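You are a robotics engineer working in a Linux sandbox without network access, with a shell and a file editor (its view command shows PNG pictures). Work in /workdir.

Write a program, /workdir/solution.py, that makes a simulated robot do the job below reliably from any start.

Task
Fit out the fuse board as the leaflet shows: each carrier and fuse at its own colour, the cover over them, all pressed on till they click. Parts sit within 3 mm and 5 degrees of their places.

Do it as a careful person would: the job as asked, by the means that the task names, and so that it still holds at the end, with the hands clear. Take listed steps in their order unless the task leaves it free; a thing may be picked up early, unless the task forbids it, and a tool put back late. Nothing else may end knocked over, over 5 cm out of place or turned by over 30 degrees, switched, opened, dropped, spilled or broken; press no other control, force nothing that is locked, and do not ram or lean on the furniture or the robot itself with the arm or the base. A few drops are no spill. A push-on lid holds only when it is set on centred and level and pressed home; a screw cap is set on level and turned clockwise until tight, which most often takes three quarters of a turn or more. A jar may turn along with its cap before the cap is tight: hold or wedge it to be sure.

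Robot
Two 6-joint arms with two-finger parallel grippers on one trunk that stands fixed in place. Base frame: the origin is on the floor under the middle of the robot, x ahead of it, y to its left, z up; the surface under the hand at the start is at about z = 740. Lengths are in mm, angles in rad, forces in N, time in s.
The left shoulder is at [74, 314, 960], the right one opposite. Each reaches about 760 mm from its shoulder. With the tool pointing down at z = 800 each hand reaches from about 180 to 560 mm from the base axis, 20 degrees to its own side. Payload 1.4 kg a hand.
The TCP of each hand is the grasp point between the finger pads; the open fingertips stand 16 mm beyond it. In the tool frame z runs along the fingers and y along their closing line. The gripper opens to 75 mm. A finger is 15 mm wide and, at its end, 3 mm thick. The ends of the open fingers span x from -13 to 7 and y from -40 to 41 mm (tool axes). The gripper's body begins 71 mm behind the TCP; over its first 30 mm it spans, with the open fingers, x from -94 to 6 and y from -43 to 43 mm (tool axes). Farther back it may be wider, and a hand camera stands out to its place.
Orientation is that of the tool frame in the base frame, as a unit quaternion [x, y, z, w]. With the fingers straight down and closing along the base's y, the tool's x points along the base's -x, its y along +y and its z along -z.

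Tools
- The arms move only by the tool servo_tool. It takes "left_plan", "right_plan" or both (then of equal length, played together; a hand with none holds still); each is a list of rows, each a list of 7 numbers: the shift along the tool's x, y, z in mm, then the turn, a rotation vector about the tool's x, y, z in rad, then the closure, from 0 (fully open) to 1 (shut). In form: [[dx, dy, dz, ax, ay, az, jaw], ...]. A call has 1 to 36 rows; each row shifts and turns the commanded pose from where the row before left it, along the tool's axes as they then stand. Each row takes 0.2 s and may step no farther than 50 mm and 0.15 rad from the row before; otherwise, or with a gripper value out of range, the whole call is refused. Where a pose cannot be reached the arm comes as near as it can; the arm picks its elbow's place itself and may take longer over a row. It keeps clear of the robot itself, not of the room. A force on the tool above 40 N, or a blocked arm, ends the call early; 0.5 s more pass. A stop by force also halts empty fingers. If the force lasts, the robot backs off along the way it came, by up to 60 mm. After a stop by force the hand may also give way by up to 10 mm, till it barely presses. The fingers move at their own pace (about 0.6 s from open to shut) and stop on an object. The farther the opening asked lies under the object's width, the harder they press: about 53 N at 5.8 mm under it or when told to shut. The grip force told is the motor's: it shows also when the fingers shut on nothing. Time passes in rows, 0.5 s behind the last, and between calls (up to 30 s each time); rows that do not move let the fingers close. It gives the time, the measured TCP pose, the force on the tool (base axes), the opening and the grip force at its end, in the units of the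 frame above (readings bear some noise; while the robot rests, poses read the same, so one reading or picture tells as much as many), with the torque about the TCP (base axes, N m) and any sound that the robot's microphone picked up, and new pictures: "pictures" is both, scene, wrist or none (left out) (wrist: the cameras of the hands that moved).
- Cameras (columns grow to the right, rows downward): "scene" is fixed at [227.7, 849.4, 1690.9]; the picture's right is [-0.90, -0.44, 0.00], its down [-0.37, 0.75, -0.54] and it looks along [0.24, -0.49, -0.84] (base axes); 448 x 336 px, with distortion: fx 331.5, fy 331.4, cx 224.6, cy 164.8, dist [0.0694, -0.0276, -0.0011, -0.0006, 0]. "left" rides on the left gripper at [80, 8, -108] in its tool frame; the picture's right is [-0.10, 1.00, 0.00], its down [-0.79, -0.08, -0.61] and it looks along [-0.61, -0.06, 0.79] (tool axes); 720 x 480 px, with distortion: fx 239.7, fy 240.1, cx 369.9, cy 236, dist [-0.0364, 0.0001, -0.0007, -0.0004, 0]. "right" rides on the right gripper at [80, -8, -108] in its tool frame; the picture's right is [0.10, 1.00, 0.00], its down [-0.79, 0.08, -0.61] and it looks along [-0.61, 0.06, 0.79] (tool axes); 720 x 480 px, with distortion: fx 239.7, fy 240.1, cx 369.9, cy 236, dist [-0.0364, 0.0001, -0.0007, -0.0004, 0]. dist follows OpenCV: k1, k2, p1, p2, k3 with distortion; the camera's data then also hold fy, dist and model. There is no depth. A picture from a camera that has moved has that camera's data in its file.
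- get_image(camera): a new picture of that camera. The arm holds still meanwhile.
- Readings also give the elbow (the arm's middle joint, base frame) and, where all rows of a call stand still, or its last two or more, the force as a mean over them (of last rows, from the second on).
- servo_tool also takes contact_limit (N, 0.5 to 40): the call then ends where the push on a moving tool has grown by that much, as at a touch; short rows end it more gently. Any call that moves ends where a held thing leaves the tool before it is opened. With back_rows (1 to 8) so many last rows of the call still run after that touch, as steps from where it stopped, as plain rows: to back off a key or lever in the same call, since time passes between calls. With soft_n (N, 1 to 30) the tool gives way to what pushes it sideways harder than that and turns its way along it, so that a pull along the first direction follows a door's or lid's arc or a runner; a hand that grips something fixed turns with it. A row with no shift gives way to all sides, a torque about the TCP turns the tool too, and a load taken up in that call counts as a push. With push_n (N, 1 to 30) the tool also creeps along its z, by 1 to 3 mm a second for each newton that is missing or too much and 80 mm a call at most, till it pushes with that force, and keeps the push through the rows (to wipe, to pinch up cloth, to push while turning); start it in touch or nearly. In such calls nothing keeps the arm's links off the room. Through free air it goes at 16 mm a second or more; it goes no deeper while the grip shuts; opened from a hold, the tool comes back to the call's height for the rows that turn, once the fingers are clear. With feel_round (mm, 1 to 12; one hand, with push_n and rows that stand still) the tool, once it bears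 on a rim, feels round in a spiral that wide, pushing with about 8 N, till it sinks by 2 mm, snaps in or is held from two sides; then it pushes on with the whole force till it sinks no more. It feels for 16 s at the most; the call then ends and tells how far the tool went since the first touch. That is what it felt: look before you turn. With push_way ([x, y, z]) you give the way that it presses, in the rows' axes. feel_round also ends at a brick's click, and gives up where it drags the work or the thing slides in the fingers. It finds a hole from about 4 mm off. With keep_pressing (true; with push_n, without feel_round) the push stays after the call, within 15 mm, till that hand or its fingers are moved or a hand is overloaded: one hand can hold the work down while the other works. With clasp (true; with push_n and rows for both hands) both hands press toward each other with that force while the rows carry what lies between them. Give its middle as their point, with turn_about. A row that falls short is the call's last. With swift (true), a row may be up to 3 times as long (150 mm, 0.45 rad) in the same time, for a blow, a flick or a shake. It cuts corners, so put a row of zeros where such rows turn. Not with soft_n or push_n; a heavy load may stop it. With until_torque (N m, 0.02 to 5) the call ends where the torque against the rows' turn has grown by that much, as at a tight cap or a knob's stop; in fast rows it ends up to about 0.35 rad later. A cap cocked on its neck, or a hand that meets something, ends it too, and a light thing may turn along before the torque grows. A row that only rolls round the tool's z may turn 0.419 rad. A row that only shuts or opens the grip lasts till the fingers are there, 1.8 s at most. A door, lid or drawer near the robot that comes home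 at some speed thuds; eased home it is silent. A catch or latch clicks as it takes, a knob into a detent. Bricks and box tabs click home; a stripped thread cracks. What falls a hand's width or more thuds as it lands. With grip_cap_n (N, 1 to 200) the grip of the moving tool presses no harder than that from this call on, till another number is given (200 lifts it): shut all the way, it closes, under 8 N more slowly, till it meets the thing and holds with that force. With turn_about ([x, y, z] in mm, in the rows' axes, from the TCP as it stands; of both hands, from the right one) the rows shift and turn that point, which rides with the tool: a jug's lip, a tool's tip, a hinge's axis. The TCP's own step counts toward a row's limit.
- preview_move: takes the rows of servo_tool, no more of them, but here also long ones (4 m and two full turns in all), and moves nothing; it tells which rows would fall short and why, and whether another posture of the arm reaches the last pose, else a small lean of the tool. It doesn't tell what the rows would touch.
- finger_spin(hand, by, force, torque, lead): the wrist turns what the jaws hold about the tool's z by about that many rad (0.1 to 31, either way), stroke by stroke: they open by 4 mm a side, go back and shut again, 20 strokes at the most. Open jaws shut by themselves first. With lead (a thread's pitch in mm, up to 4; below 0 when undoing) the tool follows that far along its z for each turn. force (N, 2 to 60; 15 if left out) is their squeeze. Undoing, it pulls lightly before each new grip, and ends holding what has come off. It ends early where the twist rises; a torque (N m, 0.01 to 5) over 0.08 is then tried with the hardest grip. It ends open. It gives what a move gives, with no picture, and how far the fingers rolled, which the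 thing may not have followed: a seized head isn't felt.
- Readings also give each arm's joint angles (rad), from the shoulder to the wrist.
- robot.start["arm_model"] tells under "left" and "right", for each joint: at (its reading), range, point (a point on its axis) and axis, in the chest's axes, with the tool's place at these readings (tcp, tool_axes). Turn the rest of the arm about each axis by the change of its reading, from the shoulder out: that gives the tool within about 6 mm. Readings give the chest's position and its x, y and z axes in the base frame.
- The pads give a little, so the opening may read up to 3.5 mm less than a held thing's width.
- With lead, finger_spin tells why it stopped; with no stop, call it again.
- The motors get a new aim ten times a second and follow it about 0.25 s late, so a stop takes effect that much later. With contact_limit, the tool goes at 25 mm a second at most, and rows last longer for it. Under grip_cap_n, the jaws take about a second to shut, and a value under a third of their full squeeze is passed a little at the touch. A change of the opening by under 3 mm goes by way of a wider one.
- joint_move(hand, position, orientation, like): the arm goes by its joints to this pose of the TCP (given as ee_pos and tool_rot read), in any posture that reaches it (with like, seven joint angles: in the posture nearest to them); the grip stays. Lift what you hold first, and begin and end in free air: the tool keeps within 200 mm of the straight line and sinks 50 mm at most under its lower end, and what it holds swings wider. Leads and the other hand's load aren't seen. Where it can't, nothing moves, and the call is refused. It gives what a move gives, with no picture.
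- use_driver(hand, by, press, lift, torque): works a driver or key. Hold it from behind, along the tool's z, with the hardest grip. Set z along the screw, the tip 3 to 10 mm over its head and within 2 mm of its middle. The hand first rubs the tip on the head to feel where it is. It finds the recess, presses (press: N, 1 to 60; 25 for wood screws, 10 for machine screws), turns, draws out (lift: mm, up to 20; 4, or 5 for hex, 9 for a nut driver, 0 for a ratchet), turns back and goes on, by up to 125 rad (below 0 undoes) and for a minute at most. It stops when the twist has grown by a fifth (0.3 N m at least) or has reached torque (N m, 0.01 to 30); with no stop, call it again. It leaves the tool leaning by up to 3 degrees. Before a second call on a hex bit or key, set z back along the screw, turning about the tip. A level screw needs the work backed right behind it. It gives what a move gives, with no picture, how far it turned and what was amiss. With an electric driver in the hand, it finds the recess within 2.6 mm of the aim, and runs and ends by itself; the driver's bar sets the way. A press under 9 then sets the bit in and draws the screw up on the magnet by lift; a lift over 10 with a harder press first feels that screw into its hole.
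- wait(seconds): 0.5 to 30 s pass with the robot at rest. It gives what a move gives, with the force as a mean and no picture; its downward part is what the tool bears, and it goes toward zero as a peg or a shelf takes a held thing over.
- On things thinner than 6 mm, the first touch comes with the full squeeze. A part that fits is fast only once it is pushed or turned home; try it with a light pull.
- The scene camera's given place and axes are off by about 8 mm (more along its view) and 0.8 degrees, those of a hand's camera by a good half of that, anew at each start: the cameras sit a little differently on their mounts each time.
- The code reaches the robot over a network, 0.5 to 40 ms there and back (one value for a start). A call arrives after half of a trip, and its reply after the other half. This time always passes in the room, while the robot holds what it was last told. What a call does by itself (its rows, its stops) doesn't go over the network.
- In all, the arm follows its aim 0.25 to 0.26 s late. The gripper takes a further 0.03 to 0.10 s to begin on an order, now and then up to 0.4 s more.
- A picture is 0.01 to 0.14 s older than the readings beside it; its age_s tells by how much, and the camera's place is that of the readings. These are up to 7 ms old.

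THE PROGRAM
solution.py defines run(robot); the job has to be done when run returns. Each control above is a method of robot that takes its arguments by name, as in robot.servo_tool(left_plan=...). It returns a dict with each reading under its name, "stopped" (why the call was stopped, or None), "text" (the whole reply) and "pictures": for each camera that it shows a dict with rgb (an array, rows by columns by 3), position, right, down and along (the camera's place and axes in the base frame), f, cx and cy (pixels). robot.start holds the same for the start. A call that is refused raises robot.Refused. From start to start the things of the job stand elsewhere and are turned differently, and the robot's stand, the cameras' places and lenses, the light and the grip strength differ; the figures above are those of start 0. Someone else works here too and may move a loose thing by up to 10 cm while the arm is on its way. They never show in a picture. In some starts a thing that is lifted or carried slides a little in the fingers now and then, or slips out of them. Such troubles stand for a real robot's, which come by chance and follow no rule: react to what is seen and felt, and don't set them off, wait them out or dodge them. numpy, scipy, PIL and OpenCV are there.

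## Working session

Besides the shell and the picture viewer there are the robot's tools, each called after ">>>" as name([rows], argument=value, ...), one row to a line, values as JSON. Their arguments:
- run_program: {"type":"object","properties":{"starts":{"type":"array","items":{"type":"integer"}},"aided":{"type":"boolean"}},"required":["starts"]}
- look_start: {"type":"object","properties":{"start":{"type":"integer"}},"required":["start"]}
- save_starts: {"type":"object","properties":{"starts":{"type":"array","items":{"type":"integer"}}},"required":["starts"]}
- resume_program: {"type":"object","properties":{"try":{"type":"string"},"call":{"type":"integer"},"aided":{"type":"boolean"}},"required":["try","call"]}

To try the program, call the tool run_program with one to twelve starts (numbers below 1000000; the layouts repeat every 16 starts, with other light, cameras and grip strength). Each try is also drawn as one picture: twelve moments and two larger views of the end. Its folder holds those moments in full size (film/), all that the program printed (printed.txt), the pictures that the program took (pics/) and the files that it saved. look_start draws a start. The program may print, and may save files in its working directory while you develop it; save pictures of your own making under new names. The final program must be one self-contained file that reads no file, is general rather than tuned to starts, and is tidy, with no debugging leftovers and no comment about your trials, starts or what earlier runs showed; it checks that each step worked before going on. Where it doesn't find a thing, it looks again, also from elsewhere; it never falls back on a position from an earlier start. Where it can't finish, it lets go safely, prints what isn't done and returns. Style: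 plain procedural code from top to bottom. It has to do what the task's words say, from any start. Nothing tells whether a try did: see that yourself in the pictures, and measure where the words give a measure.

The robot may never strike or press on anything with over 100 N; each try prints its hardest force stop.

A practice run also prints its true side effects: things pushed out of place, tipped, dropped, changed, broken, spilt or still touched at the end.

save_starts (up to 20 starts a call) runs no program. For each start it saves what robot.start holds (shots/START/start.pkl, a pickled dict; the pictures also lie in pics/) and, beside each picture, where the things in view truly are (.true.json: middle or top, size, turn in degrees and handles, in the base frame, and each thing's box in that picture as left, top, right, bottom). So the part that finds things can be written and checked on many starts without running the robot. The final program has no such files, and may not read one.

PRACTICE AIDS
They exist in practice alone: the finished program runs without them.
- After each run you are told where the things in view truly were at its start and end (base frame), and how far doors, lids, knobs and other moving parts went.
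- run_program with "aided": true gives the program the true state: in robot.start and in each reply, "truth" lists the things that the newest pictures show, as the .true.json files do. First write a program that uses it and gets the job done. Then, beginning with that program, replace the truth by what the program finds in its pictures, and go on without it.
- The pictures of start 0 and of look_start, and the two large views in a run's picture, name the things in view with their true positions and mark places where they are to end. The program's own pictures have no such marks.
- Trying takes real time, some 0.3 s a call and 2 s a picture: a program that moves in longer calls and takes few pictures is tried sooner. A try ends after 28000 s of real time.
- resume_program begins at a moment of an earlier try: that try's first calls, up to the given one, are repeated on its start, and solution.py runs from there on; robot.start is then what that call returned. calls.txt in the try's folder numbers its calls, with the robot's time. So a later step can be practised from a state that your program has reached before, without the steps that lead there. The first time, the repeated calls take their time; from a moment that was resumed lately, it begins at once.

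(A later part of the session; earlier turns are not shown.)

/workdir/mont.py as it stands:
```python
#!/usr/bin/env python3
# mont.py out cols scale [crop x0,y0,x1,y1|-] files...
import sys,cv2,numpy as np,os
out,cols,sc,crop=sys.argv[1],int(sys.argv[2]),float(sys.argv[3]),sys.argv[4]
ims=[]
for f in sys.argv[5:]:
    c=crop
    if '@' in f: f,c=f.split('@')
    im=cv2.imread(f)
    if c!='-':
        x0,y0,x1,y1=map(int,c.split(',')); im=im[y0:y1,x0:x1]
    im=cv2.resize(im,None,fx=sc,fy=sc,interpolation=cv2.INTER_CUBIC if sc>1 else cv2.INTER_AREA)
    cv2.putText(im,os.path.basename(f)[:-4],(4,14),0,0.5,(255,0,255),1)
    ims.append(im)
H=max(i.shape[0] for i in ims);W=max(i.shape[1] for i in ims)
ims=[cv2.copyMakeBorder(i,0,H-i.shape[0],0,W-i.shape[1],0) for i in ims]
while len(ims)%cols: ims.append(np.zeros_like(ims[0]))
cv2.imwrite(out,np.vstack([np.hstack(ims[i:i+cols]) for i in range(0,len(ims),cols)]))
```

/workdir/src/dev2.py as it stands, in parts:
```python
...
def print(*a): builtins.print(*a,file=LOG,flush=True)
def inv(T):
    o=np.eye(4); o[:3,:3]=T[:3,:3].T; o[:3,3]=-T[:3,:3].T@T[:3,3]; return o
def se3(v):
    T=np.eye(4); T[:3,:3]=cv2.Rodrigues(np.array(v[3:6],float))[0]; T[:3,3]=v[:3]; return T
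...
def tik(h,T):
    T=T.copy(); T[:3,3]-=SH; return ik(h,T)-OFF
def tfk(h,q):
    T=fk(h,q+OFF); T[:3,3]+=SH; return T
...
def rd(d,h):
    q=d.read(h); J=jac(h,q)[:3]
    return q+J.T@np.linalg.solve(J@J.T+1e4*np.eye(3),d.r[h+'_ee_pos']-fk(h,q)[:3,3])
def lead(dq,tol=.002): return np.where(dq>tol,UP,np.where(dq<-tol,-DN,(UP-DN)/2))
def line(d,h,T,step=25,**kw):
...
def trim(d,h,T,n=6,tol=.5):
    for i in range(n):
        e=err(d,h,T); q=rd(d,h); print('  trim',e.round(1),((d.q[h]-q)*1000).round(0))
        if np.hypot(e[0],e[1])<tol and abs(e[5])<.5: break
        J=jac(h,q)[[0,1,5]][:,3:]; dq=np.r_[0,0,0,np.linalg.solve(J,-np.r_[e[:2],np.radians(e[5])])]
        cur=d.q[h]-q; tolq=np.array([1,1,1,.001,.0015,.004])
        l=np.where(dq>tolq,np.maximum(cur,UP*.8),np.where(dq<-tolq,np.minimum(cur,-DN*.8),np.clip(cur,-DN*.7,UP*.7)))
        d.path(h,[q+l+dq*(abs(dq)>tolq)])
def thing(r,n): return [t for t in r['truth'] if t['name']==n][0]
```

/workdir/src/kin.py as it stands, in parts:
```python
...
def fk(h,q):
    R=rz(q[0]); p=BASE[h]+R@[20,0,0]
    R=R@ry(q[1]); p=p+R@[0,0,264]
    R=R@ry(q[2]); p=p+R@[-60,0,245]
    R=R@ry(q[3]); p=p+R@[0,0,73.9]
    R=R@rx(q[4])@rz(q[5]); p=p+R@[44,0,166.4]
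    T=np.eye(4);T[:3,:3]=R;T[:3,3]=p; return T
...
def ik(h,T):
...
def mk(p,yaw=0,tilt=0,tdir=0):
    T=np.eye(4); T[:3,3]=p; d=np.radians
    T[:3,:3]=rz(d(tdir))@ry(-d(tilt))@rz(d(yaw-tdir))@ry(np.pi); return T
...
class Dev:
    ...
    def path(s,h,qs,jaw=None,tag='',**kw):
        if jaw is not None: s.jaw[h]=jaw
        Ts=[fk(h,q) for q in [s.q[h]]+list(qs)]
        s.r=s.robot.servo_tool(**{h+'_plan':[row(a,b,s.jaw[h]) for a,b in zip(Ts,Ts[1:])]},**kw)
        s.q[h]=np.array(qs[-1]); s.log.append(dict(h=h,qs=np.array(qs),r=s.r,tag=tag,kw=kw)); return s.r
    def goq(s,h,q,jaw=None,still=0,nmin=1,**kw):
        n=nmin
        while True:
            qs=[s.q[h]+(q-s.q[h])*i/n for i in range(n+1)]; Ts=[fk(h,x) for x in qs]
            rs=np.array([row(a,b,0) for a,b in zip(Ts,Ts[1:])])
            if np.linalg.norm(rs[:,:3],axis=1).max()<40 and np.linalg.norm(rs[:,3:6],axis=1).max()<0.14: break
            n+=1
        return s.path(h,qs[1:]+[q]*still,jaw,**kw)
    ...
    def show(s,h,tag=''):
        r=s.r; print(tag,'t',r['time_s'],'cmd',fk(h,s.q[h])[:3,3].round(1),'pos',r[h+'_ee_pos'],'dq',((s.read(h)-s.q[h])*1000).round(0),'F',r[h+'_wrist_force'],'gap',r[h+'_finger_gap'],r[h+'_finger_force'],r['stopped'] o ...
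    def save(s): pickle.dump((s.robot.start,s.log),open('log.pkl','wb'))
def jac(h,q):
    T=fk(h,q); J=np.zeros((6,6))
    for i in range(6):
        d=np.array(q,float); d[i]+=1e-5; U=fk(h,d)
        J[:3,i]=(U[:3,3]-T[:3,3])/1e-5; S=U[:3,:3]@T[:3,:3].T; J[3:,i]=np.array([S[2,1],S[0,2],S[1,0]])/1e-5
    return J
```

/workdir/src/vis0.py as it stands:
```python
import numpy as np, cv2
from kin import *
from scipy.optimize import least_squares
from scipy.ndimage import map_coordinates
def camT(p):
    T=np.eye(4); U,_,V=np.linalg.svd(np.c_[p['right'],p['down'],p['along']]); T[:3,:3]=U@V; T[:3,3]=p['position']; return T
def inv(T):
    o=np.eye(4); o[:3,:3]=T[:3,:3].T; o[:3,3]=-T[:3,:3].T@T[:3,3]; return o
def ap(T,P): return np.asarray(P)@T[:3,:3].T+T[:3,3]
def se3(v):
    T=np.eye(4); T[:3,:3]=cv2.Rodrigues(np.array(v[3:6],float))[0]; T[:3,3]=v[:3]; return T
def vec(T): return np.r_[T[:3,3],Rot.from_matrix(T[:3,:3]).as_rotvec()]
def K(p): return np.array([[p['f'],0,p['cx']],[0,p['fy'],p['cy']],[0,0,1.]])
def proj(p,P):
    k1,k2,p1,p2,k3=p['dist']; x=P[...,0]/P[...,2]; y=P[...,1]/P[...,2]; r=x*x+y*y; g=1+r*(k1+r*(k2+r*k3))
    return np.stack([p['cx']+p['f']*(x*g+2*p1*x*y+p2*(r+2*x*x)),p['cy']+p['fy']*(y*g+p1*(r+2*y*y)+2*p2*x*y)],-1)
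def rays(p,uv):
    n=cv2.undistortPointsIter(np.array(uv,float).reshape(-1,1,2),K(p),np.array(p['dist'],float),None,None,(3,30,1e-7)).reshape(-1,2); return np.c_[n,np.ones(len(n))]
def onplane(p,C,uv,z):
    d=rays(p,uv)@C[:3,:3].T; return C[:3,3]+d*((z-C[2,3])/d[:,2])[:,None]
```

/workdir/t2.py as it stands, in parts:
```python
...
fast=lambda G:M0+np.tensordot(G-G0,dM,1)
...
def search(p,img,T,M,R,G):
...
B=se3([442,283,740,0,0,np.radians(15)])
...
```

```bash
cd /workdir; R=$(ls -d runs/* | tail -1); echo $R; cat $R/dev.txt | cut -c1-200; wc -l $R/calls.txt; ./mont.py v/a.png 4 3 290,130,450,330 $(ls $R/pics/*_left.png | tail -4)
```

```text
runs/006_start0
line [ 1.1 -1.3  0.4 -0.2 -0.2  0.4]
  trim [ 1.1 -1.3  0.4 -0.2 -0.2  0.4] [ -8.  20. -17. -16. -19.  25.]
  trim [ 1.8  0.1  0.8  0.3 -0.2 -0.6] [ -6.  15. -16.  19. -17.  14.]
  trim [-1.  -0.   0.6  0.1  0.5 -0.2] [ -7.  15. -15.  14.  10. -15.]
  trim [-0.5 -0.2  0.6  0.1  0.3 -0.1] [ -6.  15. -15. -15.  10.  -9.]
  trim [-0.1  0.   0.9  0.4  0.3 -0.2] [ -5.  14. -14. -18. -11. -10.]
down [-2.2  1.4 -2.4 -0.   0.5  0.2]
line [ 6.5  1.3  3.4 -0.1 -1.8 -0.1]
  trim [ 6.5  1.3  3.4 -0.1 -1.8 -0.1] [  5. -21. -26.  41.   1. -22.]
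  trim [-4.   0.5  4.  -0.6  0.7  0.1] [  4. -22. -13.  20.  11.  -7.]
  trim [-0.4 -0.1  3.9 -0.9 -0.1  0. ] [  4. -21. -13. -14.   9.  -9.]
down [-1.1  0.  -2.4  0.1  0.3 -0.2]
line [ 0.9  0.3  0.8  0.  -0.6  0.4]
  trim [ 0.9  0.3  0.8  0.  -0.6  0.4] [-10. -26.  12.  28.   1.  22.]
  trim [-2.7  0.3 -0.8 -0.   0.3 -0.5] [ -6. -22.   4.  25.  13.  14.]
  trim [-1.2 -0.4 -1.2 -0.2 -0.1 -0.3] [ -6. -23.   4. -18.   8. -18.]
  trim [ 1.6 -0.2 -1.3 -0.2 -0.9  0.3] [ -6. -22.   4. -10. -14. -13.]
  trim [ 0.9 -0.2 -1.  -0.1 -0.7 -0. ] [ -6. -22.   4.  17. -12.  12.]
  trim [ 0.6 -0.1 -1.  -0.1 -0.6 -0.2] [ -6. -21.   3.  20. -12.   8.]
down [-1.8 -0.2 -1.9 -0.1  0.1  0.2]
line [ 3.4 -1.   0.3 -0.3 -0.5 -0.5]
  trim [ 3.4 -1.   0.3 -0.3 -0.5 -0.5] [ -9.  20. -17.  23.  -4. -24.]
  trim [-1.5 -0.1 -0.3  0.   0.6  0.4] [ -6.  12. -14.  18. -14. -17.]
  trim [-0.5  0.2 -0.4  0.1  0.4  0.1] [ -7.  12. -14. -14. -15.  15.]
  trim [-0.3  0.1 -0.4  0.   0.4  0.1] [ -6.  12. -14. -16. -12.  11.]
down [-1.2  0.9 -0.4 -0.1  0.1  0.4]
line [ 2.4  2.4  0.9 -0.1 -0.2 -0. ]
  trim [ 2.4  2.4  0.9 -0.1 -0.2 -0. ] [  2. -35. -13.  13.  -2.   9.]
  trim [ 1.4  0.3  0.8 -0.7  0.1 -0. ] [  3. -22. -13.  19.  18.   9.]
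  trim [ 0.1 -0.6  0.5 -1.2  0.4  0. ] [  2. -21. -14.  20.  13.   9.]
  trim [ 0.1 -0.1  0.6 -1.   0.4 -0. ] [  2. -22. -13.  11. -13.   9.]
down [-1.2  0.2 -1.8 -0.1  0.3  0.1]
line [-0.8 -0.8  2.2 -0.2 -0.3 -0.4]
  trim [-0.8 -0.8  2.2 -0.2 -0.3 -0.4] [ -7. -20.   8.  21. -19. -19.]
  trim [-0.6 -0.2  2.4  0.2 -0.5  0. ] [ -6. -20.   8. -15. -18. -19.]
  trim [ 1.   0.3  2.4  0.4 -0.9  0.2] [ -6. -20.   8. -11. -15.  -8.]
  trim [-0.7  0.2  1.7  0.3 -0.5  0.1] [ -6. -20.   5.  16.  13.  -9.]
  trim [-0.5 -0.1  1.6  0.2 -0.6  0.1] [ -6. -20.   4. -14.  11.  -9.]
  trim [ 0.7 -0.2  1.7  0.2 -0.9  0.1] [ -6. -20.   5. -12.  11.  -9.]
down [-1.   0.7 -2.2 -0.2  0.1  0. ]
line [ 5.6  1.4  2.6 -0.2 -1.5  0. ]
  trim [ 5.6  1.4  2.6 -0.2 -1.5  0. ] [  4.  30. -23.  36. -16. -19.]
  trim [-5.6  1.4  1.2 -0.3  1.3  0.3] [  4.  11. -17.  16.  18.  -6.]
  trim [-0.4 -0.5  0.2 -0.9  0.1  0.2] [  4.  10. -16. -14.  14.  16.]
  trim [ 0.8 -0.1  0.2 -0.8 -0.2  0.2] [  4.  10. -16.  -6. -13.  11.]
  trim [ 0.5  0.   0.3 -0.7 -0.1  0.2] [  4.  10. -16.  16. -12.  11.]
down [-2.5  0.1 -1.9 -0.   0.3  0. ]
line [ 2.8 -0.2  0.8 -0.1 -0.2  0.5]
  trim [ 2.8 -0.2  0.8 -0.1 -0.2  0.5] [  8. -38.  -8.  13.  -2.  23.]
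  trim [ 1.  -0.2  0.9 -0.2  0.3 -0.4] [  7. -22.  -9.  18.  12.  16.]
  trim [-0.8 -0.2  1.1 -0.2  0.7 -0.2] [  6. -22.  -8.  13.   9. -16.]
  trim [ 0.   0.3  1.3 -0.   0.5 -0.1] [  6. -22.  -8. -14. -12.  -9.]
down [-1.5 -0.  -1.  -0.2  0.2  0.1]
line [ 1.8 -0.   0.9 -0.2 -0.7 -0. ]
  trim [ 1.8 -0.   0.9 -0.2 -0.7 -0. ] [ -1. -25.  12.  -4. -19.  15.]
  trim [-1.1  0.1 -0.  -0.1 -0.3 -0.2] [ -1. -20.   3.  20. -12.   9.]
  trim [-0.6 -0.1 -0.1 -0.1 -0.3 -0.2] [ -0. -21.   5. -18. -12.   9.]
  trim [ 0.2 -0.3 -0.2 -0.2 -0.5 -0.2] [ -0. -21.   5. -18. -12.   9.]
down [-2.1  0.  -1.6 -0.2 -0.   0. ]
line [ 3.6  1.9 -3.8 -0.  -0.6 -0. ]
  trim [ 3.6  1.9 -3.8 -0.  -0.6 -0. ] [  4. -13. -26.  38. -16.  11.]
  trim [-3.2  1.4 -3.6 -0.3  1.  -0. ] [  3. -12. -16.  25.  18.  10.]
  trim [-0.4 -0.8 -4.4 -1.1  0.4 -0.3] [  3. -13. -15. -16.  12.   5.]
  trim [ 1.7 -0.4 -4.1 -0.9 -0.1 -0.1] [  3. -13. -15. -10. -15. -15.]
  trim [ 1.2 -0.3 -4.2 -0.9 -0.  -0.1] [  3. -12. -16.  20. -12. -10.]
  trim [-0.3 -0.3 -3.8 -0.9  0.4 -0.2] [  4. -12. -14.  16. -12. -11.]
down [-2.  -0.2 -1.4 -0.1  0.3  0. ]
jaw 0 t 125.3 cmd [439.  295.2 814.9] pos [443.2, 295.1, 824.5] dq [  9. -23. -10.  12.  19.  14.] F [0.6, 0.5, 2.9] gap 74.9 0.0  
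jaw 0.2 t 126.4 cmd [439.  295.2 814.9] pos [442.9, 295.4, 823.8] dq [  9. -19. -10.  14.  18.  14.] F [-0.2, 1.0, 3.3] gap 59.9 0.0  
jaw 0.4 t 127.8 cmd [439.  295.2 814.9] pos [442.5, 295.5, 823.0] dq [  9. -18. -10.  14.  18.  14.] F [-1.1, 1.5, 3.0] gap 45.1 0.1  
jaw 0.6 t 129.1 cmd [439.  295.2 814.9] pos [442.4, 295.3, 821.2] dq [  9. -18.  -3.   2.  18.  14.] F [1.6, 1.7, 2.4] gap 30.1 0.1  
jaw 0.8 t 130.5 cmd [439.  295.2 814.9] pos [442.3, 295.4, 821.2] dq [  7. -18.  -3.   3.  16.  14.] F [-2.2, 1.6, 1.7] gap 15.1 0.0  
jaw 1 t 131.8 cmd [439.  295.2 814.9] pos [442.2, 295.3, 821.0] dq [  9. -18.  -3.   3.  18.  14.] F [-1.5, 0.7, 3.1] gap 0.2 40.6  
  trim [-5.7 -2.7 -2.8 -0.5  1.1 -0.2] [ -7.  23.   0. -20.  13. -16.]
  trim [ 1.8  0.1 -4.5  0.4 -0.6 -0.1] [ -6.  14.   1. -14. -15.  -8.]
  trim [ 0.8  0.  -4.4  0.4 -0.3 -0.1] [ -6.  13.   2.  16. -15.  -8.]
  trim [ 0.2  0.  -4.4  0.4 -0.3 -0.1] [ -6.  15.  -1.  20. -12.  -9.]
  trim [-1.7  0.1 -1.3 -0.3 -0.   0.2] [ 5. 26.  6. -8. 10.  1.]
  trim [ 0.5  0.4 -1.9 -0.4 -0.6 -0. ] [  5.  15.   5. -10.  14.  12.]
  trim [-0.1  0.  -2.  -0.5 -0.5 -0.3] [ 5. 15.  4. 14. 14.  7.]
down t 144.7 cmd [443.7 417.1 778.2] pos [450.9, 418.9, 784.1] dq [ -5. -15.  -4. -15. -14.  -7.] F [1.6, 0.0, 1.4] gap 48.6 0.1  
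shut t 146.3 cmd [443.7 417.1 778.2] pos [450.7, 419.1, 784.0] dq [ -5. -15.  -4. -15. -14.  -7.] F [0.2, -1.1, 0.8] gap 25.4 53.1  
up t 148.6 cmd [457.4 418.9 863.4] pos [452.7, 417.8, 841.9] dq [  6.  32.  32. -32.  21.  19.] F [-1.7, 0.8, -4.2] gap 25.4 52.8  
{'name': 'red fuse carrier', 'centre': [451.0, 422.0, 826.0], 'size': [26.0, 68.0, 41.0], 'yaw': -92.0, 'tilt': 0, 'foot_top_z': [805.0, 847.0]} [452.249 421.796 836.814]
157 runs/006_start0/calls.txt
```

View /workdir/v/a.png

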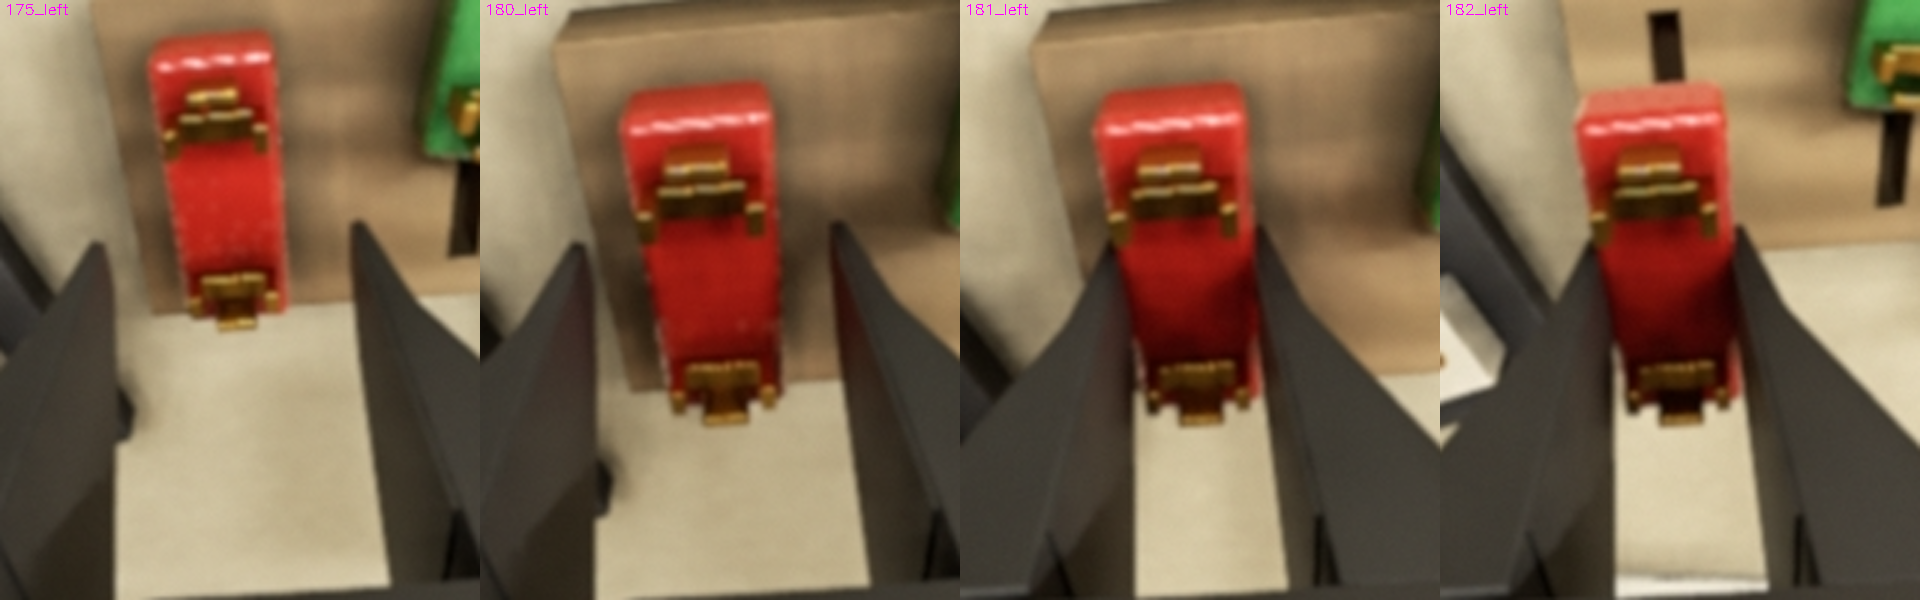

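```bash
cd /workdir; cat > t9.py <<'EOF'
from t2 import *
h='left'
M0=se3([79.7578, 7.7961, -108.1038, -0.4966, -0.547, 1.6016])
G=np.array([54,17.1,38.1,9.5,17.9,36,12.8,6.78,23.15,-59.4,-38.1,65.0]); M=fast(G); M[M[:,6]==3,0]*=124.3/125
OFF=np.array([1,-1,-7,-77,4,-88])/1000; SH=np.array([-20,3,-3.]); M1=M0@se3([1.4,1.6,-1.3,-.004,.0107,.003])
st,log=pickle.load(open(f'runs/006_start0/log.pkl','rb'))
L=[e for e in log if e['tag']=='tri']; q0=L[0]['qs'][-1]
for k,e in enumerate(L):
    p=e['r']['pictures']['left']; q=ik(h,camT(p)@inv(M0)); F=fk(h,q+OFF); F[:3,3]+=SH; T=inv(F@M1)@B
    for R in (5,3,2,2):
        i,U,n=search(p,p['rgb'].astype(np.float32),T,M,R,G)
        r=least_squares(lambda x:((proj(p,ap(se3(x)@T,M[i,:3]))-U)*n).sum(1),np.zeros(6),loss='cauchy',f_scale=R/6,x_scale=[1,1,1,.01,.01,.01]); T=se3(r.x)@T
    D=B@inv(T)@inv(M1)
    f=lambda a:' '.join('%4d'%round(x*1000) for x in a)
    print(f(e['qs'][-1]-q0),'|',f(q-q0),'|',' '.join('%4.1f'%x for x in D[:3,3]-F[:3,3]),'|',' '.join('%3d'%round(x) for x in e['r']['left_wrist_force']))
EOF
python3 t9.py
```

```text
   0    0    0    0    0    0 |   -1    1   -2   -3    1   17 | -0.4  1.1  0.2 |  -2   1  -1
   3    0    0    5    0    5 |    1    1   -3   -2    2   16 | -0.4  0.8 -0.1 |   0   0   0
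   6    0    0   10    0   10 |    3    0   -1   -4    1   17 | -0.2 -0.4  0.1 |   1   0   0
   9    0    0   15    0   15 |    3    0    0    0    2   17 |  0.0 -0.7  0.0 |   0  -1   0
  12    0    0   20    0   20 |    4   -1    1   -1    2   17 |  0.0 -0.3  0.2 |   4  -1   0
  15    0    0   25    0   25 |    6    0    1    3    2   18 | -0.1 -0.5  0.4 |   4  -2  -1
  12    0    0   20    0   20 |    6   -1    0    9    2   18 |  0.1 -0.9 -0.1 |   0  -1   0
   9    0    0   15    0   15 |    5    0   -1    9    2   17 |  0.1 -0.5 -0.1 |  -1   0   0
   6    0    0   10    0   10 |    6    0   -1    7    2   17 | -0.6 -0.5  0.1 |   2  -1   0
   3    0    0    5    0    5 |    2    1   -2    8    2   16 | -0.6  1.1  0.3 |  -2   0   1
   0    0    0    0    0    0 |    1    2   -3    8    2   16 | -0.6  1.2  0.2 |  -4   1   0
  -3    0    0   -5    0   -5 |    1    0   -1    6    1    6 | -0.4  1.4  0.2 |  -3   1   0
  -6    0    0  -10    0  -10 |    1    0    0    5    2    6 | -0.5  1.6  0.3 |  -1   1   0
  -9    0    0  -15    0  -15 |    0   -1    0    1    2    1 | -0.5  1.6 -0.1 |   0   2   0
 -12    0    0  -20    0  -20 |   -3    1   -2   -1    2   -6 | -0.8  1.5  0.0 |  -1   2   1
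 -15    0    0  -25    0  -25 |   -9    1   -2   -2    2  -12 | -0.8  2.2  0.1 |  -1   3   1
 -12    0    0  -20    0  -20 |   -8    0   -1   -5    2  -12 | -0.7  1.8  0.2 |  -1   0   1
  -9    0    0  -15    0  -15 |   -8    0   -1   -7    2  -12 | -0.8  1.6  0.3 |   1   1   1
  -6    0    0  -10    0  -10 |   -6    0   -1   -6    2  -11 | -0.6  0.6  0.1 |  -1   0   0
  -3    0    0   -5    0   -5 |   -5    0    0   -7    2  -11 | -0.5  0.5  0.1 |   1   1   0
   0    0    0    0    0    0 |   -3    1   -1   -6    2   -8 | -0.7 -0.5  0.2 |   0   0   0
   3    0    0    5    0    5 |   -3    1   -1   -5    1   -7 | -0.5 -0.5  0.3 |  -1  -1   0
   6    0    0   10    0   10 |   -2    0   -1   -2    2   -4 | -0.1 -0.7  0.0 |  -1  -1   0
   9    0    0   15    0   15 |    2    0    0    2    2    1 | -0.2 -0.6  0.1 |   0  -2   0
  12    0    0   20    0   20 |    4    1   -1    9    1    7 | -0.0 -1.1  0.3 |  -2  -1   0
  15    0    0   25    0   25 |    8    1   -1   10    1   12 | -0.2 -0.9  0.1 |   2  -2   0
   0    0    0    0    0    0 |    3    2   -2    8    1   11 | -0.9  1.5  0.3 |  -1   2   1
   0    8    0    0    5    0 |    3    1   -2    8    2   11 | -0.8  1.6  0.3 |  -2   1   1
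   0   16    0    0   10    0 |    2    2   -3    9    3   11 | -0.7  1.6  0.4 |  -3   2   1
   0   24    0    0   15    0 |    2    4   -2    9    4   10 | -0.5  1.6  0.5 |  -3   1   3
   0   32    0    0   20    0 |    2   16   -4   11    6   10 | -0.6  1.9  0.3 |  -4   1   1
   0   40    0    0   25    0 |    1   19   -3   10   14   10 | -0.3  1.9  0.5 |  -3   1   2
   0   32    0    0   20    0 |    1   19   -3   10   15   10 | -0.6  2.1  0.4 |  -2   2   2
   0   24    0    0   15    0 |    1   19   -2    9   13   10 | -0.6  2.0  0.4 |   2   1   1
   0   16    0    0   10    0 |    1   19   -3    9   13   10 | -0.7  1.8  0.3 |  -1   1   0
   0    8    0    0    5    0 |    1   19   -2    9   12    9 | -0.7  1.7  0.3 |   1   1  -1
   0    0    0    0    0    0 |    1   18   -1    7   12    9 | -0.8  1.6  0.4 |   5   0   0
   0   -8    0    0   -5    0 |    1   18   -1    7    9    8 | -0.8  1.1  0.2 |   3   0  -2
   0  -16    0    0  -10    0 |    1   18   -1    7    6    7 | -1.0  1.2  0.1 |   5   0  -2
   0  -24    0    0  -15    0 |    2    7    0    6    0    8 | -1.0  0.8 -0.3 |   5  -1  -2
   0  -32    0    0  -20    0 |    2    4   -1    6   -3    7 | -0.8  0.7 -0.3 |   3   0  -3
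   0  -40    0    0  -25    0 |    1   -8    0    5   -9    8 | -1.1  1.2 -0.1 |   4   0  -2
   0  -32    0    0  -20    0 |    2   -8   -1    5   -9    8 | -1.0  1.4  0.3 |   3   0  -2
   0  -24    0    0  -15    0 |    1   -8   -2    6   -8    7 | -0.9  1.6  0.3 |   0   0  -2
   0  -16    0    0  -10    0 |    2   -8   -2    6   -7    7 | -0.9  1.3  0.4 |  -1   0   0
   0   -8    0    0   -5    0 |    2   -8   -2    7   -6    7 | -0.8  1.4  0.4 |  -2   0  -1
   0    0    0    0    0    0 |    1   -6   -4    9   -6    7 | -0.8  1.9  0.4 |  -8   1   1
   0    8    0    0    5    0 |    1   -5   -2    7   -6    7 | -0.4  2.0  0.7 |  -7   2   2
   0   16    0    0   10    0 |    2   -4   -2    6   -2    8 | -0.4  1.3  0.4 |  -2   0   2
   0   24    0    0   15    0 |    1    3   -3    7    1    7 | -0.4  1.5  0.1 |  -2   0   1
   0   32    0    0   20    0 |    1   14   -4    8    4    7 | -0.5  1.7  0.4 |  -4   1   3
   0   40    0    0   25    0 |    2   16   -3    7   12    8 | -0.4  1.4  0.5 |  -2   1   3
   0    0    0    0    0    0 |    2   18   -3    7    8    7 | -0.8  0.9 -0.1 |   3  -1  -1
   0    0    7    0    0    0 |    1   18   -2    6    8    7 | -0.8  0.8 -0.1 |   5   0  -1
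   0    0   13    0    0    0 |    2   18   -2    7    9    7 | -0.7  0.8 -0.1 |   5   0   0
   0    0   20    0    0    0 |    2   17   10    4    9    8 | -0.5  0.5  0.1 |   8  -2   0
   0    0   26    0    0    0 |    2   16   14    5    9    7 | -0.4  1.3  0.3 |   8   0   0
   0    0   33    0    0    0 |    2   15   27    4    9    8 | -0.4  1.1  0.2 |   8  -1   0
   0    0   26    0    0    0 |    2   16   26    5    9    8 | -0.6  1.0  0.2 |   4   1  -1
   0    0   20    0    0    0 |    2   16   25    5    8    8 | -0.8  1.0  0.1 |   2   0  -2
   0    0   13    0    0    0 |    1   16   25    6    8    8 | -0.7  1.3  0.2 |  -2   0  -2
   0    0    7    0    0    0 |    2   16   24    5    9    7 | -0.9  1.3  0.2 |  -1   1  -2
   0    0    0    0    0    0 |    1   17   23    5    8    8 | -1.2  1.4  0.3 |  -2   0  -4
   0    0   -7    0    0    0 |    1   19    4    7    8    7 | -1.3  1.5  0.2 |  -2   1  -4
   0    0  -13    0    0    0 |    2   18    1    6    9    7 | -1.4  1.2  0.0 |  -3   1  -2
   0    0  -20    0    0    0 |    2   18  -10    7    9    8 | -0.9  0.9  0.1 |  -4   1  -2
   0    0  -26    0    0    0 |    1   18  -17    5    8    7 | -1.2  1.2  0.2 |  -4   1  -3
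   0    0  -33    0    0    0 |    1   18  -17    5    8    7 | -1.1  1.1  0.3 |  -3   1  -2
   0    0  -26    0    0    0 |    1   18  -17    5    8    7 | -1.0  1.1  0.2 |  -1   1  -2
   0    0  -20    0    0    0 |    1   18  -17    5    8    7 | -0.8  0.9  0.2 |   0   1  -2
   0    0  -13    0    0    0 |    1   17  -17    5    8    7 | -0.6  0.7  0.2 |   0   1  -1
   0    0   -7    0    0    0 |    1   16  -15    4    8    7 | -0.4  0.7  0.2 |   6   1   0
   0    0    0    0    0    0 |    1   16  -15    4    8    7 | -0.4  0.8  0.3 |   7   0  -1
   0    0    7    0    0    0 |    1   16  -12    6    8    6 | -0.3  0.7  0.1 |   5  -1   0
   0    0   13    0    0    0 |    1   16   -3    4    8    6 | -0.3  1.2  0.7 |   8   0  -1
   0    0   20    0    0    0 |    1   16    3    6    8    8 | -0.6  0.8  0.0 |   6   0   0
   0    0   26    0    0    0 |    0   16    8    6    8    6 | -0.2  1.0  0.3 |   3   0   1
   0    0   33    0    0    0 |    1   14   16    5    8    7 | -0.3  1.2  0.2 |   6  -1   0
```

```bash
cd /workdir; Q=$(python3 -c "
import pickle;print(pickle.load(open('runs/006_start0/log.pkl','rb'))[1][-1]['qs'][-1].tolist())"); cat > src/e3.py <<EOF
def run(robot):
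    d=Dev(robot); h='left'; d.q[h]=np.array($Q)
    B=se3([442,283,740,0,0,np.radians(15)]); S=B@se3([27,9.5,36,0,0,0])
    def rel():
        c=thing(d.r,'red fuse carrier'); b=thing(d.r,'slate fuse board'); return (inv(S)@np.r_[c['centre'],1])[:3].round(1),c['yaw'],c['tilt'],b['centre'][:2],b['yaw']
    try:
        T=mk([S[0,3],S[1,3],835],-73); line(d,h,T); trim(d,h,T); d.path(h,[d.q[h]],pictures='wrist'); print(rel())
        T[2,3]=815; line(d,h,T,step=6); trim(d,h,T); print(rel())
        T[:2,3]-=(S[:3,:3]@rel()[0])[:2]
        for off in ([5,0],[0,4],[3,0],[0,2.5],[1.5,0],[0,0]):
            U=T.copy(); U[:2,3]+=S[:2,:2]@off
            line(d,h,U,step=6); U[2,3]=811; line(d,h,U,step=6); trim(d,h,U); print('OFF',off,rel())
            d.path(h,[d.q[h]],pictures='wrist')
            q=rd(d,h); A=tfk(h,q)
            for k in range(1,10):
                A[2,3]-=2.5; qn=tik(h,A); d.path(h,[qn+lead(qn-q,.0003*k)]); d.show(h,str(rel()))
            if rel()[0][2]<15: break
        for k in range(10):
            A[2,3]-=3; qn=tik(h,A); d.path(h,[qn+lead(qn-q)]); d.show(h,str(rel()))
            if d.r['stopped']: break
        print(d.r['text'])
        d.path(h,[d.q[h]],pictures='wrist')
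    finally: d.save()
EOF
sed -i "s/; print('  trim',e.round(1),((d.q\[h\]-q)\*1000).round(0))//" src/dev2.py
cat src/kin.py src/dev2.py src/e3.py > solution.py
```

```text
(no output)
```

>>> resume_program(try="runs/006_start0", call=157, aided=true)

```text
start 0: the program ran to its end; ended at 234 s after 101 calls; force stops 0; side effects: fb carrier2 is still touched; picture: runs/007_start0/film.png
truly, at the start (base frame, mm): slate fuse board middle [442.0, 283.0, 758.0], turned 15.0 degrees; green fuse carrier middle [414.0, 485.0, 769.0], turned -101.0 degrees; green fuse middle [354.0, -16.0, 757.0], turned -85.0 degrees; yellow fuse carrier middle [340.0, 657.0, 761.0], turned 56.0 degrees; yellow fuse middle [532.0, -21.0, 747.0], turned 67.0 degrees; red fuse carrier middle [451.0, 423.0, 769.0], turned -92.0 degrees; red fuse middle [342.0, 131.0, 747.0], turned -51.0 degrees; blue fuse carrier middle [496.0, 540.0, 769.0], turned -96.0 degrees; blue fuse middle [359.0, -64.0, 757.0], turned -85.0 degrees; clear fuse cover middle [604.0, -140.0, 783.0], turned -22.0 degrees; fuse holder middle [357.0, -41.0, 747.0], turned -85.0 degrees; carrier holder middle [454.0, 513.0, 751.0], turned -92.0 degrees
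truly, at the end (base frame, mm): slate fuse board middle [442.0, 283.0, 758.0], turned 15.0 degrees; green fuse carrier middle [414.0, 485.0, 769.0], turned -101.0 degrees; green fuse middle [354.0, -16.0, 757.0], turned -85.0 degrees; yellow fuse carrier middle [340.0, 657.0, 761.0], turned 56.0 degrees; yellow fuse middle [532.0, -21.0, 747.0], turned 67.0 degrees; red fuse carrier middle [469.0, 299.0, 798.0], turned -164.0 degrees; red fuse middle [342.0, 131.0, 747.0], turned -51.0 degrees; blue fuse carrier middle [496.0, 540.0, 769.0], turned -96.0 degrees; blue fuse middle [359.0, -64.0, 757.0], turned -85.0 degrees; clear fuse cover middle [604.0, -140.0, 783.0], turned -22.0 degrees; carrier holder middle [454.0, 513.0, 751.0], turned -92.0 degrees; fuse holder middle [357.0, -41.0, 747.0], turned -85.0 degrees; leaflet middle [780.0, 315.0, 873.0], turned -100.0 degrees
```

```bash
cd /workdir; R=$(ls -d runs/* | tail -1); echo $R; cat $R/dev.txt | grep -v '^left\|^right\|^chest'| sed 's/array//; s/cmd.*pos/pos/; s/  */ /g; s/\.0\b//g; s/ t [0-9.]* pos [^]]*]//; s/gap 25.. 5...//' | cut -c1-200
```

```text
runs/007_start0
(([ 0.6, 0.7, 39. ]), -163, 3, [442, 283], 15)
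(([-2.1, 2.5, 23. ]), -163, 3, [442, 283], 15)
OFF [5, 0] (([ 6.4, -0.8, 23. ]), -163, 3, [442, 283], 15)
(([ 6.4, -0.8, 23. ]), -163, 3, [442, 283], 15) dq [ -0. -29. -16. 19. 1. -1.] F [4, -1.7, 5.8]  
(([ 6.4, -0.8, 23. ]), -163, 3, [442, 283], 15) dq [ 2. -32. -18. 27. 1. -1.] F [5.3, -1.3, 6.8]  
(([ 6.4, -0.8, 23. ]), -163, 3, [442, 283], 15) dq [ -0. -36. -22. 32. -1. -1.] F [4.9, 0.1, 7.4]  
(([ 6.4, -0.8, 23. ]), -163, 3, [442, 283], 15) dq [ -0. -40. -26. 40. -3. -1.] F [4.3, -1.4, 8.9]  
(([ 6.4, -0.8, 23. ]), -163, 2, [442, 283], 15) dq [ -1. -44. -25. 44. -10. -1.] F [5.9, -2.4, 11.2] gap 25.2 53 
(([ 6.4, -0.8, 23. ]), -163, 2, [442, 283], 15) dq [ -1. -48. -29. 52. -12. -1.] F [3.4, -0.2, 11.9]  
(([ 6.4, -0.8, 22. ]), -163, 2, [442, 283], 15) dq [ -1. -52. -32. 59. -12. -1.] F [4, -1.4, 10.8]  
(([ 6.4, -0.8, 22. ]), -163, 2, [442, 283], 15) dq [ -3. -56. -35. 66. -12. -1.] F [1.9, -0.6, 12.2]  
(([ 6.4, -0.8, 22. ]), -163, 2, [442, 283], 15) dq [ -3. -60. -37. 71. -13. -1.] F [1.8, -0.6, 13.6]  
OFF [0, 4] (([ 2.8, 1.2, 23. ]), -163, 3, [442, 283], 15)
(([ 2.8, 1.2, 23. ]), -163, 3, [442, 283], 15) dq [ 1. -26. -22. 21. -0. 2.] F [2.2, -0.9, 6.2]  
(([ 2.8, 1.2, 23. ]), -163, 3, [442, 283], 15) dq [ 1. -30. -27. 29. -0. 2.] F [0.5, -0.4, 7.1]  
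(([ 2.8, 1.2, 23. ]), -163, 3, [442, 283], 15) dq [ 1. -33. -29. 37. -0. -0.] F [1.1, -1.2, 7.3]  
(([ 2.8, 1.2, 23. ]), -163, 3, [442, 283], 15) dq [ -1. -37. -33. 44. -2. -0.] F [2.3, -0.7, 8.5]  
(([ 2.8, 1.2, 23. ]), -163, 3, [442, 283], 15) dq [ -1. -41. -34. 50. -2. -0.] F [3.2, -0.5, 9.6]  
(([ 2.8, 1.2, 23. ]), -163, 3, [442, 283], 15) dq [ -1. -46. -38. 57. -2. -0.] F [3.2, -0.8, 10.9]  
(([ 2.8, 1.2, 23. ]), -163, 3, [442, 283], 15) dq [ -1. -50. -41. 64. -4. -0.] F [2.9, -1.9, 11.5]  
(([ 2.8, 1.2, 23. ]), -163, 3, [442, 283], 15) dq [ -3. -54. -44. 72. -6. -0.] F [1.6, -0.9, 12]  
(([ 2.8, 1.2, 23. ]), -163, 3, [442, 283], 15) dq [ -3. -58. -45. 77. -7. -0.] F [1.5, -0.2, 14.1]  
OFF [3, 0] (([ 4.6, -3.5, 23. ]), -163, 3, [442, 283], 15)
(([ 4.6, -3.5, 23. ]), -163, 3, [442, 283], 15) dq [ -2. -28. -17. 19. 0. -1.] F [5.1, -1, 5.3]  
(([ 4.6, -3.5, 23. ]), -163, 3, [442, 283], 15) dq [ -2. -32. -21. 27. 0. -1.] F [3.9, -1.5, 8.9] gap 25.2 53 
(([ 4.6, -3.5, 23. ]), -163, 3, [442, 283], 15) dq [ -2. -36. -24. 33. 0. -1.] F [3.9, -1.4, 8.3] gap 25.2 53 
(([ 4.6, -3.5, 23. ]), -163, 3, [442, 283], 15) dq [ -2. -40. -26. 40. 0. -1.] F [3.9, -0.7, 9.9]  
(([ 4.6, -3.5, 23. ]), -163, 3, [442, 283], 15) dq [ -2. -44. -30. 46. -3. -1.] F [3.4, -1.7, 12]  
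(([ 4.9, -2.5, 23. ]), -163, 3, [442, 283], 15) dq [ -2. -47. -33. 55. -5. -1.] F [1.4, -0.2, 11.6]  
(([ 4.9, -2.5, 23. ]), -163, 3, [442, 283], 15) dq [ -2. -51. -36. 60. -5. -1.] F [1.1, -1.5, 11.8]  
(([ 4.9, -2.5, 23. ]), -163, 3, [442, 283], 15) dq [ -2. -55. -38. 68. -5. -1.] F [1.5, -1, 12.4]  
(([ 4.9, -2.5, 23. ]), -163, 3, [442, 283], 15) dq [ -2. -59. -42. 75. -7. -1.] F [0.6, -1.9, 13.4]  
OFF [0, 2.5] (([ 2.5, 0.2, 23. ]), -163, 3, [442, 283], 15)
(([ 1.5, 0.5, 21. ]), -163, 2, [442, 283], 15) dq [ -2. -23. -18. 20. 2. 0.] F [3.3, -0.1, 5.7]  
(([ 1.5, 0.5, 21. ]), -163, 2, [442, 283], 15) dq [ -2. -27. -22. 28. 2. 0.] F [1.7, 0.1, 5.8]  
(([ 1.5, 0.5, 21. ]), -163, 2, [442, 283], 15) dq [ -2. -30. -26. 34. 2. 0.] F [2.4, 0.3, 7.8]  
(([ 1.5, 0.5, 21. ]), -163, 2, [442, 283], 15) dq [ 0. -34. -29. 42. 2. 0.] F [0.5, 0.1, 8] gap 25.2 53 
(([ 1.5, 0.5, 21. ]), -163, 2, [442, 283], 15) dq [ -2. -38. -33. 49. 2. 0.] F [2.2, 0.3, 8.5]  
(([ 1.5, 0.5, 21. ]), -163, 2, [442, 283], 15) dq [ -2. -43. -36. 57. 2. 0.] F [-0.6, -1.1, 10.7]  
(([ 1.5, 0.5, 21. ]), -163, 2, [442, 283], 15) dq [ -2. -47. -37. 64. 2. 0.] F [1.2, -0.4, 10.9]  
(([ 1.5, 0.5, 21. ]), -163, 2, [442, 283], 15) dq [ 0. -51. -40. 69. 2. 0.] F [4.2, -0.7, 12.5] gap 25.2 53 
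(([ 1.5, 0.5, 21. ]), -163, 2, [442, 283], 15) dq [ -2. -55. -43. 77. 2. 0.] F [2, 0, 14.2]  
OFF [1.5, 0] (([ 5.2, -1.6, 23. ]), -163, 3, [442, 283], 15)
(([ 3.2, -1. , 23. ]), -163, 2, [442, 283], 15) dq [ -2. -25. -22. 20. 3. -0.] F [0.4, -0.4, 5.7] gap 25.2 53 
(([ 3.5, -0.1, 23. ]), -163, 2, [442, 283], 15) dq [ -2. -29. -25. 26. 3. -0.] F [-0.7, -0.5, 6] gap 25.2 53 
(([ 3.2, -1. , 22. ]), -163, 2, [442, 283], 15) dq [ -2. -32. -27. 33. 1. -0.] F [-0.2, -0.3, 7.9]  
(([ 3.5, -0.1, 22. ]), -163, 2, [442, 283], 15) dq [ 0. -36. -31. 41. 1. -0.] F [-0.7, -0.7, 8.7]  
(([ 3.5, -0.1, 22. ]), -163, 2, [442, 283], 15) dq [ 0. -40. -34. 48. -0. -0.] F [-0.7, 0, 8.9]  
(([ 3.5, -0.1, 22. ]), -163, 2, [442, 283], 15) dq [ 0. -44. -38. 56. -0. -0.] F [-0.2, 0.1, 10.9]  
(([ 4.4, -0.3, 22. ]), -163, 2, [442, 283], 15) dq [ 0. -48. -41. 61. -0. -0.] F [0.4, -1, 11.3] gap 25.2 53 
(([ 4.4, -0.3, 22. ]), -163, 2, [442, 283], 15) dq [ 0. -53. -43. 68. -4. -0.] F [-0.3, -1.6, 11.7] gap 25.2 53 
(([ 3.5, -0.1, 22. ]), -164, 1, [442, 283], 15) dq [ -2. -57. -46. 75. -9. -0.] F [-1.5, -0.4, 13.9]  
OFF [0, 0] (([ 3.2, -1. , 23. ]), -163, 2, [442, 283], 15)
(([ 3.2, -1. , 23. ]), -163, 2, [442, 283], 15) dq [ 1. -26. -20. 19. 2. -0.] F [5.3, -1.8, 6.5]  
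(([ 3.2, -1. , 23. ]), -163, 2, [442, 283], 15) dq [ 1. -29. -26. 27. 0. -0.] F [2.4, -0.4, 6.2] gap 25.2 53 
(([ 3.2, -1. , 23. ]), -163, 2, [442, 283], 15) dq [ 1. -33. -27. 35. 0. -0.] F [2.2, -0.5, 7.9] gap 25.2 53 
(([ 3.2, -1. , 22. ]), -163, 2, [442, 283], 15) dq [ 1. -37. -31. 42. 0. -0.] F [2.1, -0.2, 9.5]  
(([ 3.2, -1. , 22. ]), -163, 2, [442, 283], 15) dq [ 1. -41. -34. 48. -4. -0.] F [2.4, -0.7, 10] gap 25.2 53 
(([ 3.2, -1. , 22. ]), -163, 2, [442, 283], 15) dq [ 1. -44. -38. 57. -4. -2.] F [-0.7, -0.2, 10.6]  
(([ 3.5, -0.1, 22. ]), -163, 2, [442, 283], 15) dq [ 1. -48. -41. 62. -4. -2.] F [0.4, -0.6, 11.1]  
(([ 3.2, -1. , 22. ]), -163, 2, [442, 283], 15) dq [ -1. -53. -44. 70. -9. -2.] F [-2.2, -0.8, 11.9]  
(([ 3.2, -1. , 22. ]), -164, 1, [442, 283], 15) dq [ -2. -57. -45. 77. -12. -2.] F [0.9, -1.5, 13.1] gap 25.2 53 
(([ 3.2, -1. , 22. ]), -164, 1, [442, 283], 15) dq [ -4. -62. -47. 83. -19. -2.] F [0.7, -1, 13.8]  
(([ 3.2, -1. , 22. ]), -164, 1, [442, 283], 15) dq [ -6. -67. -47. 87. -19. -2.] F [2.1, -1.2, 15.3]  
(([ 3.2, -1. , 22. ]), -164, 1, [442, 283], 15) dq [ -6. -73. -50. 96. -21. -2.] F [1.3, -2.5, 16.4]  
(([ 3.2, -1. , 22. ]), -164, 1, [442, 283], 15) dq [ -6. -78. -53. 104. -21. -2.] F [0.8, -1.2, 18.6]  
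(([ 3.2, -1. , 22. ]), -164, 1, [442, 283], 15) dq [ -6. -84. -56. 112. -21. -2.] F [1.3, -1.5, 20.4]  
(([ 3.2, -1. , 22. ]), -164, 1, [442, 283], 15) dq [ -6. -89. -57. 120. -21. -2.] F [0.7, -2.2, 20.9]  
(([ 3.2, -1. , 22. ]), -164, 1, [442, 283], 15) dq [ -6. -95. -62. 128. -23. -2.] F [-1.3, -0.4, 21.8]  
(([ 3.2, -1. , 22. ]), -164, 1, [442, 283], 15) dq [ -6. -101. -62. 137. -23. -2.] F [-2.2, -1.8, 22.8]  
(([ 3.2, -1. , 22. ]), -164, 1, [442, 283], 15) dq [ -6. -107. -64. 145. -23. -2.] F [-1.7, -2.1, 24.7]  
(([ 3.2, -1. , 22. ]), -164, 1, [442, 283], 15) dq [ -6. -113. -66. 151. -23. -2.] F [-0.2, -1.7, 26.5]  
time_s: 233.1
```

```bash
cd /workdir; cat >> src/dev2.py <<'EOF'
KP=np.array([80,80,80,10,10,10.])
def push(h,q,F): return jac(h,q+OFF)[:3].T@np.array(F,float)/1000/KP
def extra(r): return {k:v for k,v in r.items() if not k.startswith(('left','right','chest')) and k not in('text','stopped','time_s','truth','pictures')} or ''
EOF
Q=$(python3 -c "
import pickle;print(pickle.load(open('runs/006_start0/log.pkl','rb'))[1][-1]['qs'][-1].tolist())"); cat > src/e3.py <<EOF
def run(robot):
    d=Dev(robot); h='left'; d.q[h]=np.array($Q)
    B=se3([442,283,740,0,0,np.radians(15)]); S=B@se3([27,9.5,36,0,0,0])
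    def rel():
        c=thing(d.r,'red fuse carrier'); b=thing(d.r,'slate fuse board'); return (inv(S)@np.r_[c['centre'],1])[:3].round(1),c['yaw']+165,c['tilt']
    def sh(t): print(t,*rel(),'tcp',(inv(S)@tfk(h,rd(d,h)))[:3,3].round(1),'Fz',d.r['left_wrist_force'][2],d.r['stopped'] or '',extra(d.r))
    try:
        T=mk([S[0,3],S[1,3],835],-75); line(d,h,T); line(d,h,T); trim(d,h,T); d.path(h,[d.q[h]],pictures='wrist'); sh('')
        for off in ([3,0],[0,3],[-2,0],[0,-2],[1,1],[0,0]):
            T[2,3]=830; line(d,h,T,step=6); line(d,h,T); T[2,3]=819; line(d,h,T,step=6); trim(d,h,T)
            T[:2,3]-=S[:2,:2]@(rel()[0][:2]-off); trim(d,h,T); sh(f'OFF {off}')
            T[2,3]=809; line(d,h,T,step=3); sh(' down')
            q=rd(d,h); l=lead(tik(h,T)-tik(h,T@se3([0,0,-10,0,0,0])))*[0,1,1,0,0,0]
            qc=q+l+push(h,q,[0,0,-3]); d.path(h,[qc]*2); sh(' 3N')
            if rel()[0][2]>17:
              for a in (.03,.05,.07):
                d.path(h,[qc+a*np.array([0,0,0,np.cos(t),.8*np.sin(t),0]) for t in np.arange(12)*np.pi/3]+[qc]); sh(f' wig {a}')
                if rel()[0][2]<17: break
        for F in (3,3,3,6,9,12,15,18,21,24,28,32):
            q=rd(d,h); qc=q+l+push(h,q,[0,0,-F]); d.goq(h,qc,still=1); sh(f'F {F}')
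            if d.r['stopped']: break
        d.goq(h,rd(d,h)); sh('relax'); d.path(h,[d.q[h]]*3,jaw=.5,pictures='wrist'); sh('open')
        T[2,3]=840; line(d,h,T,pictures='wrist'); sh('up')
    finally: d.save()
EOF
cat src/kin.py src/dev2.py src/e3.py > solution.py
```

```text
(no output)
```

>>> resume_program(try="runs/006_start0", call=157, aided=true)

```text
start 0: the program ran to its end; ended at 299 s after 110 calls; force stops 0; side effects: none; picture: runs/008_start0/film.png
truly, at the start (base frame, mm): slate fuse board middle [442.0, 283.0, 758.0], turned 15.0 degrees; green fuse carrier middle [414.0, 485.0, 769.0], turned -101.0 degrees; green fuse middle [354.0, -16.0, 757.0], turned -85.0 degrees; yellow fuse carrier middle [340.0, 657.0, 761.0], turned 56.0 degrees; yellow fuse middle [532.0, -21.0, 747.0], turned 67.0 degrees; red fuse carrier middle [451.0, 423.0, 769.0], turned -92.0 degrees; red fuse middle [342.0, 131.0, 747.0], turned -51.0 degrees; blue fuse carrier middle [496.0, 540.0, 769.0], turned -96.0 degrees; blue fuse middle [359.0, -64.0, 757.0], turned -85.0 degrees; clear fuse cover middle [604.0, -140.0, 783.0], turned -22.0 degrees; fuse holder middle [357.0, -41.0, 747.0], turned -85.0 degrees; carrier holder middle [454.0, 513.0, 751.0], turned -92.0 degrees
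truly, at the end (base frame, mm): slate fuse board middle [442.0, 283.0, 758.0], turned 15.0 degrees; green fuse carrier middle [414.0, 485.0, 769.0], turned -101.0 degrees; green fuse middle [354.0, -16.0, 757.0], turned -85.0 degrees; yellow fuse carrier middle [340.0, 657.0, 761.0], turned 56.0 degrees; yellow fuse middle [532.0, -21.0, 747.0], turned 67.0 degrees; red fuse carrier middle [460.0, 301.0, 798.0], turned -165.0 degrees; red fuse middle [342.0, 131.0, 747.0], turned -51.0 degrees; blue fuse carrier middle [496.0, 540.0, 769.0], turned -96.0 degrees; blue fuse middle [359.0, -64.0, 757.0], turned -85.0 degrees; clear fuse cover middle [604.0, -140.0, 783.0], turned -22.0 degrees; fuse holder middle [357.0, -41.0, 747.0], turned -85.0 degrees; carrier holder middle [454.0, 513.0, 751.0], turned -92.0 degrees; leaflet middle [780.0, 315.0, 873.0], turned -100.0 degrees
```

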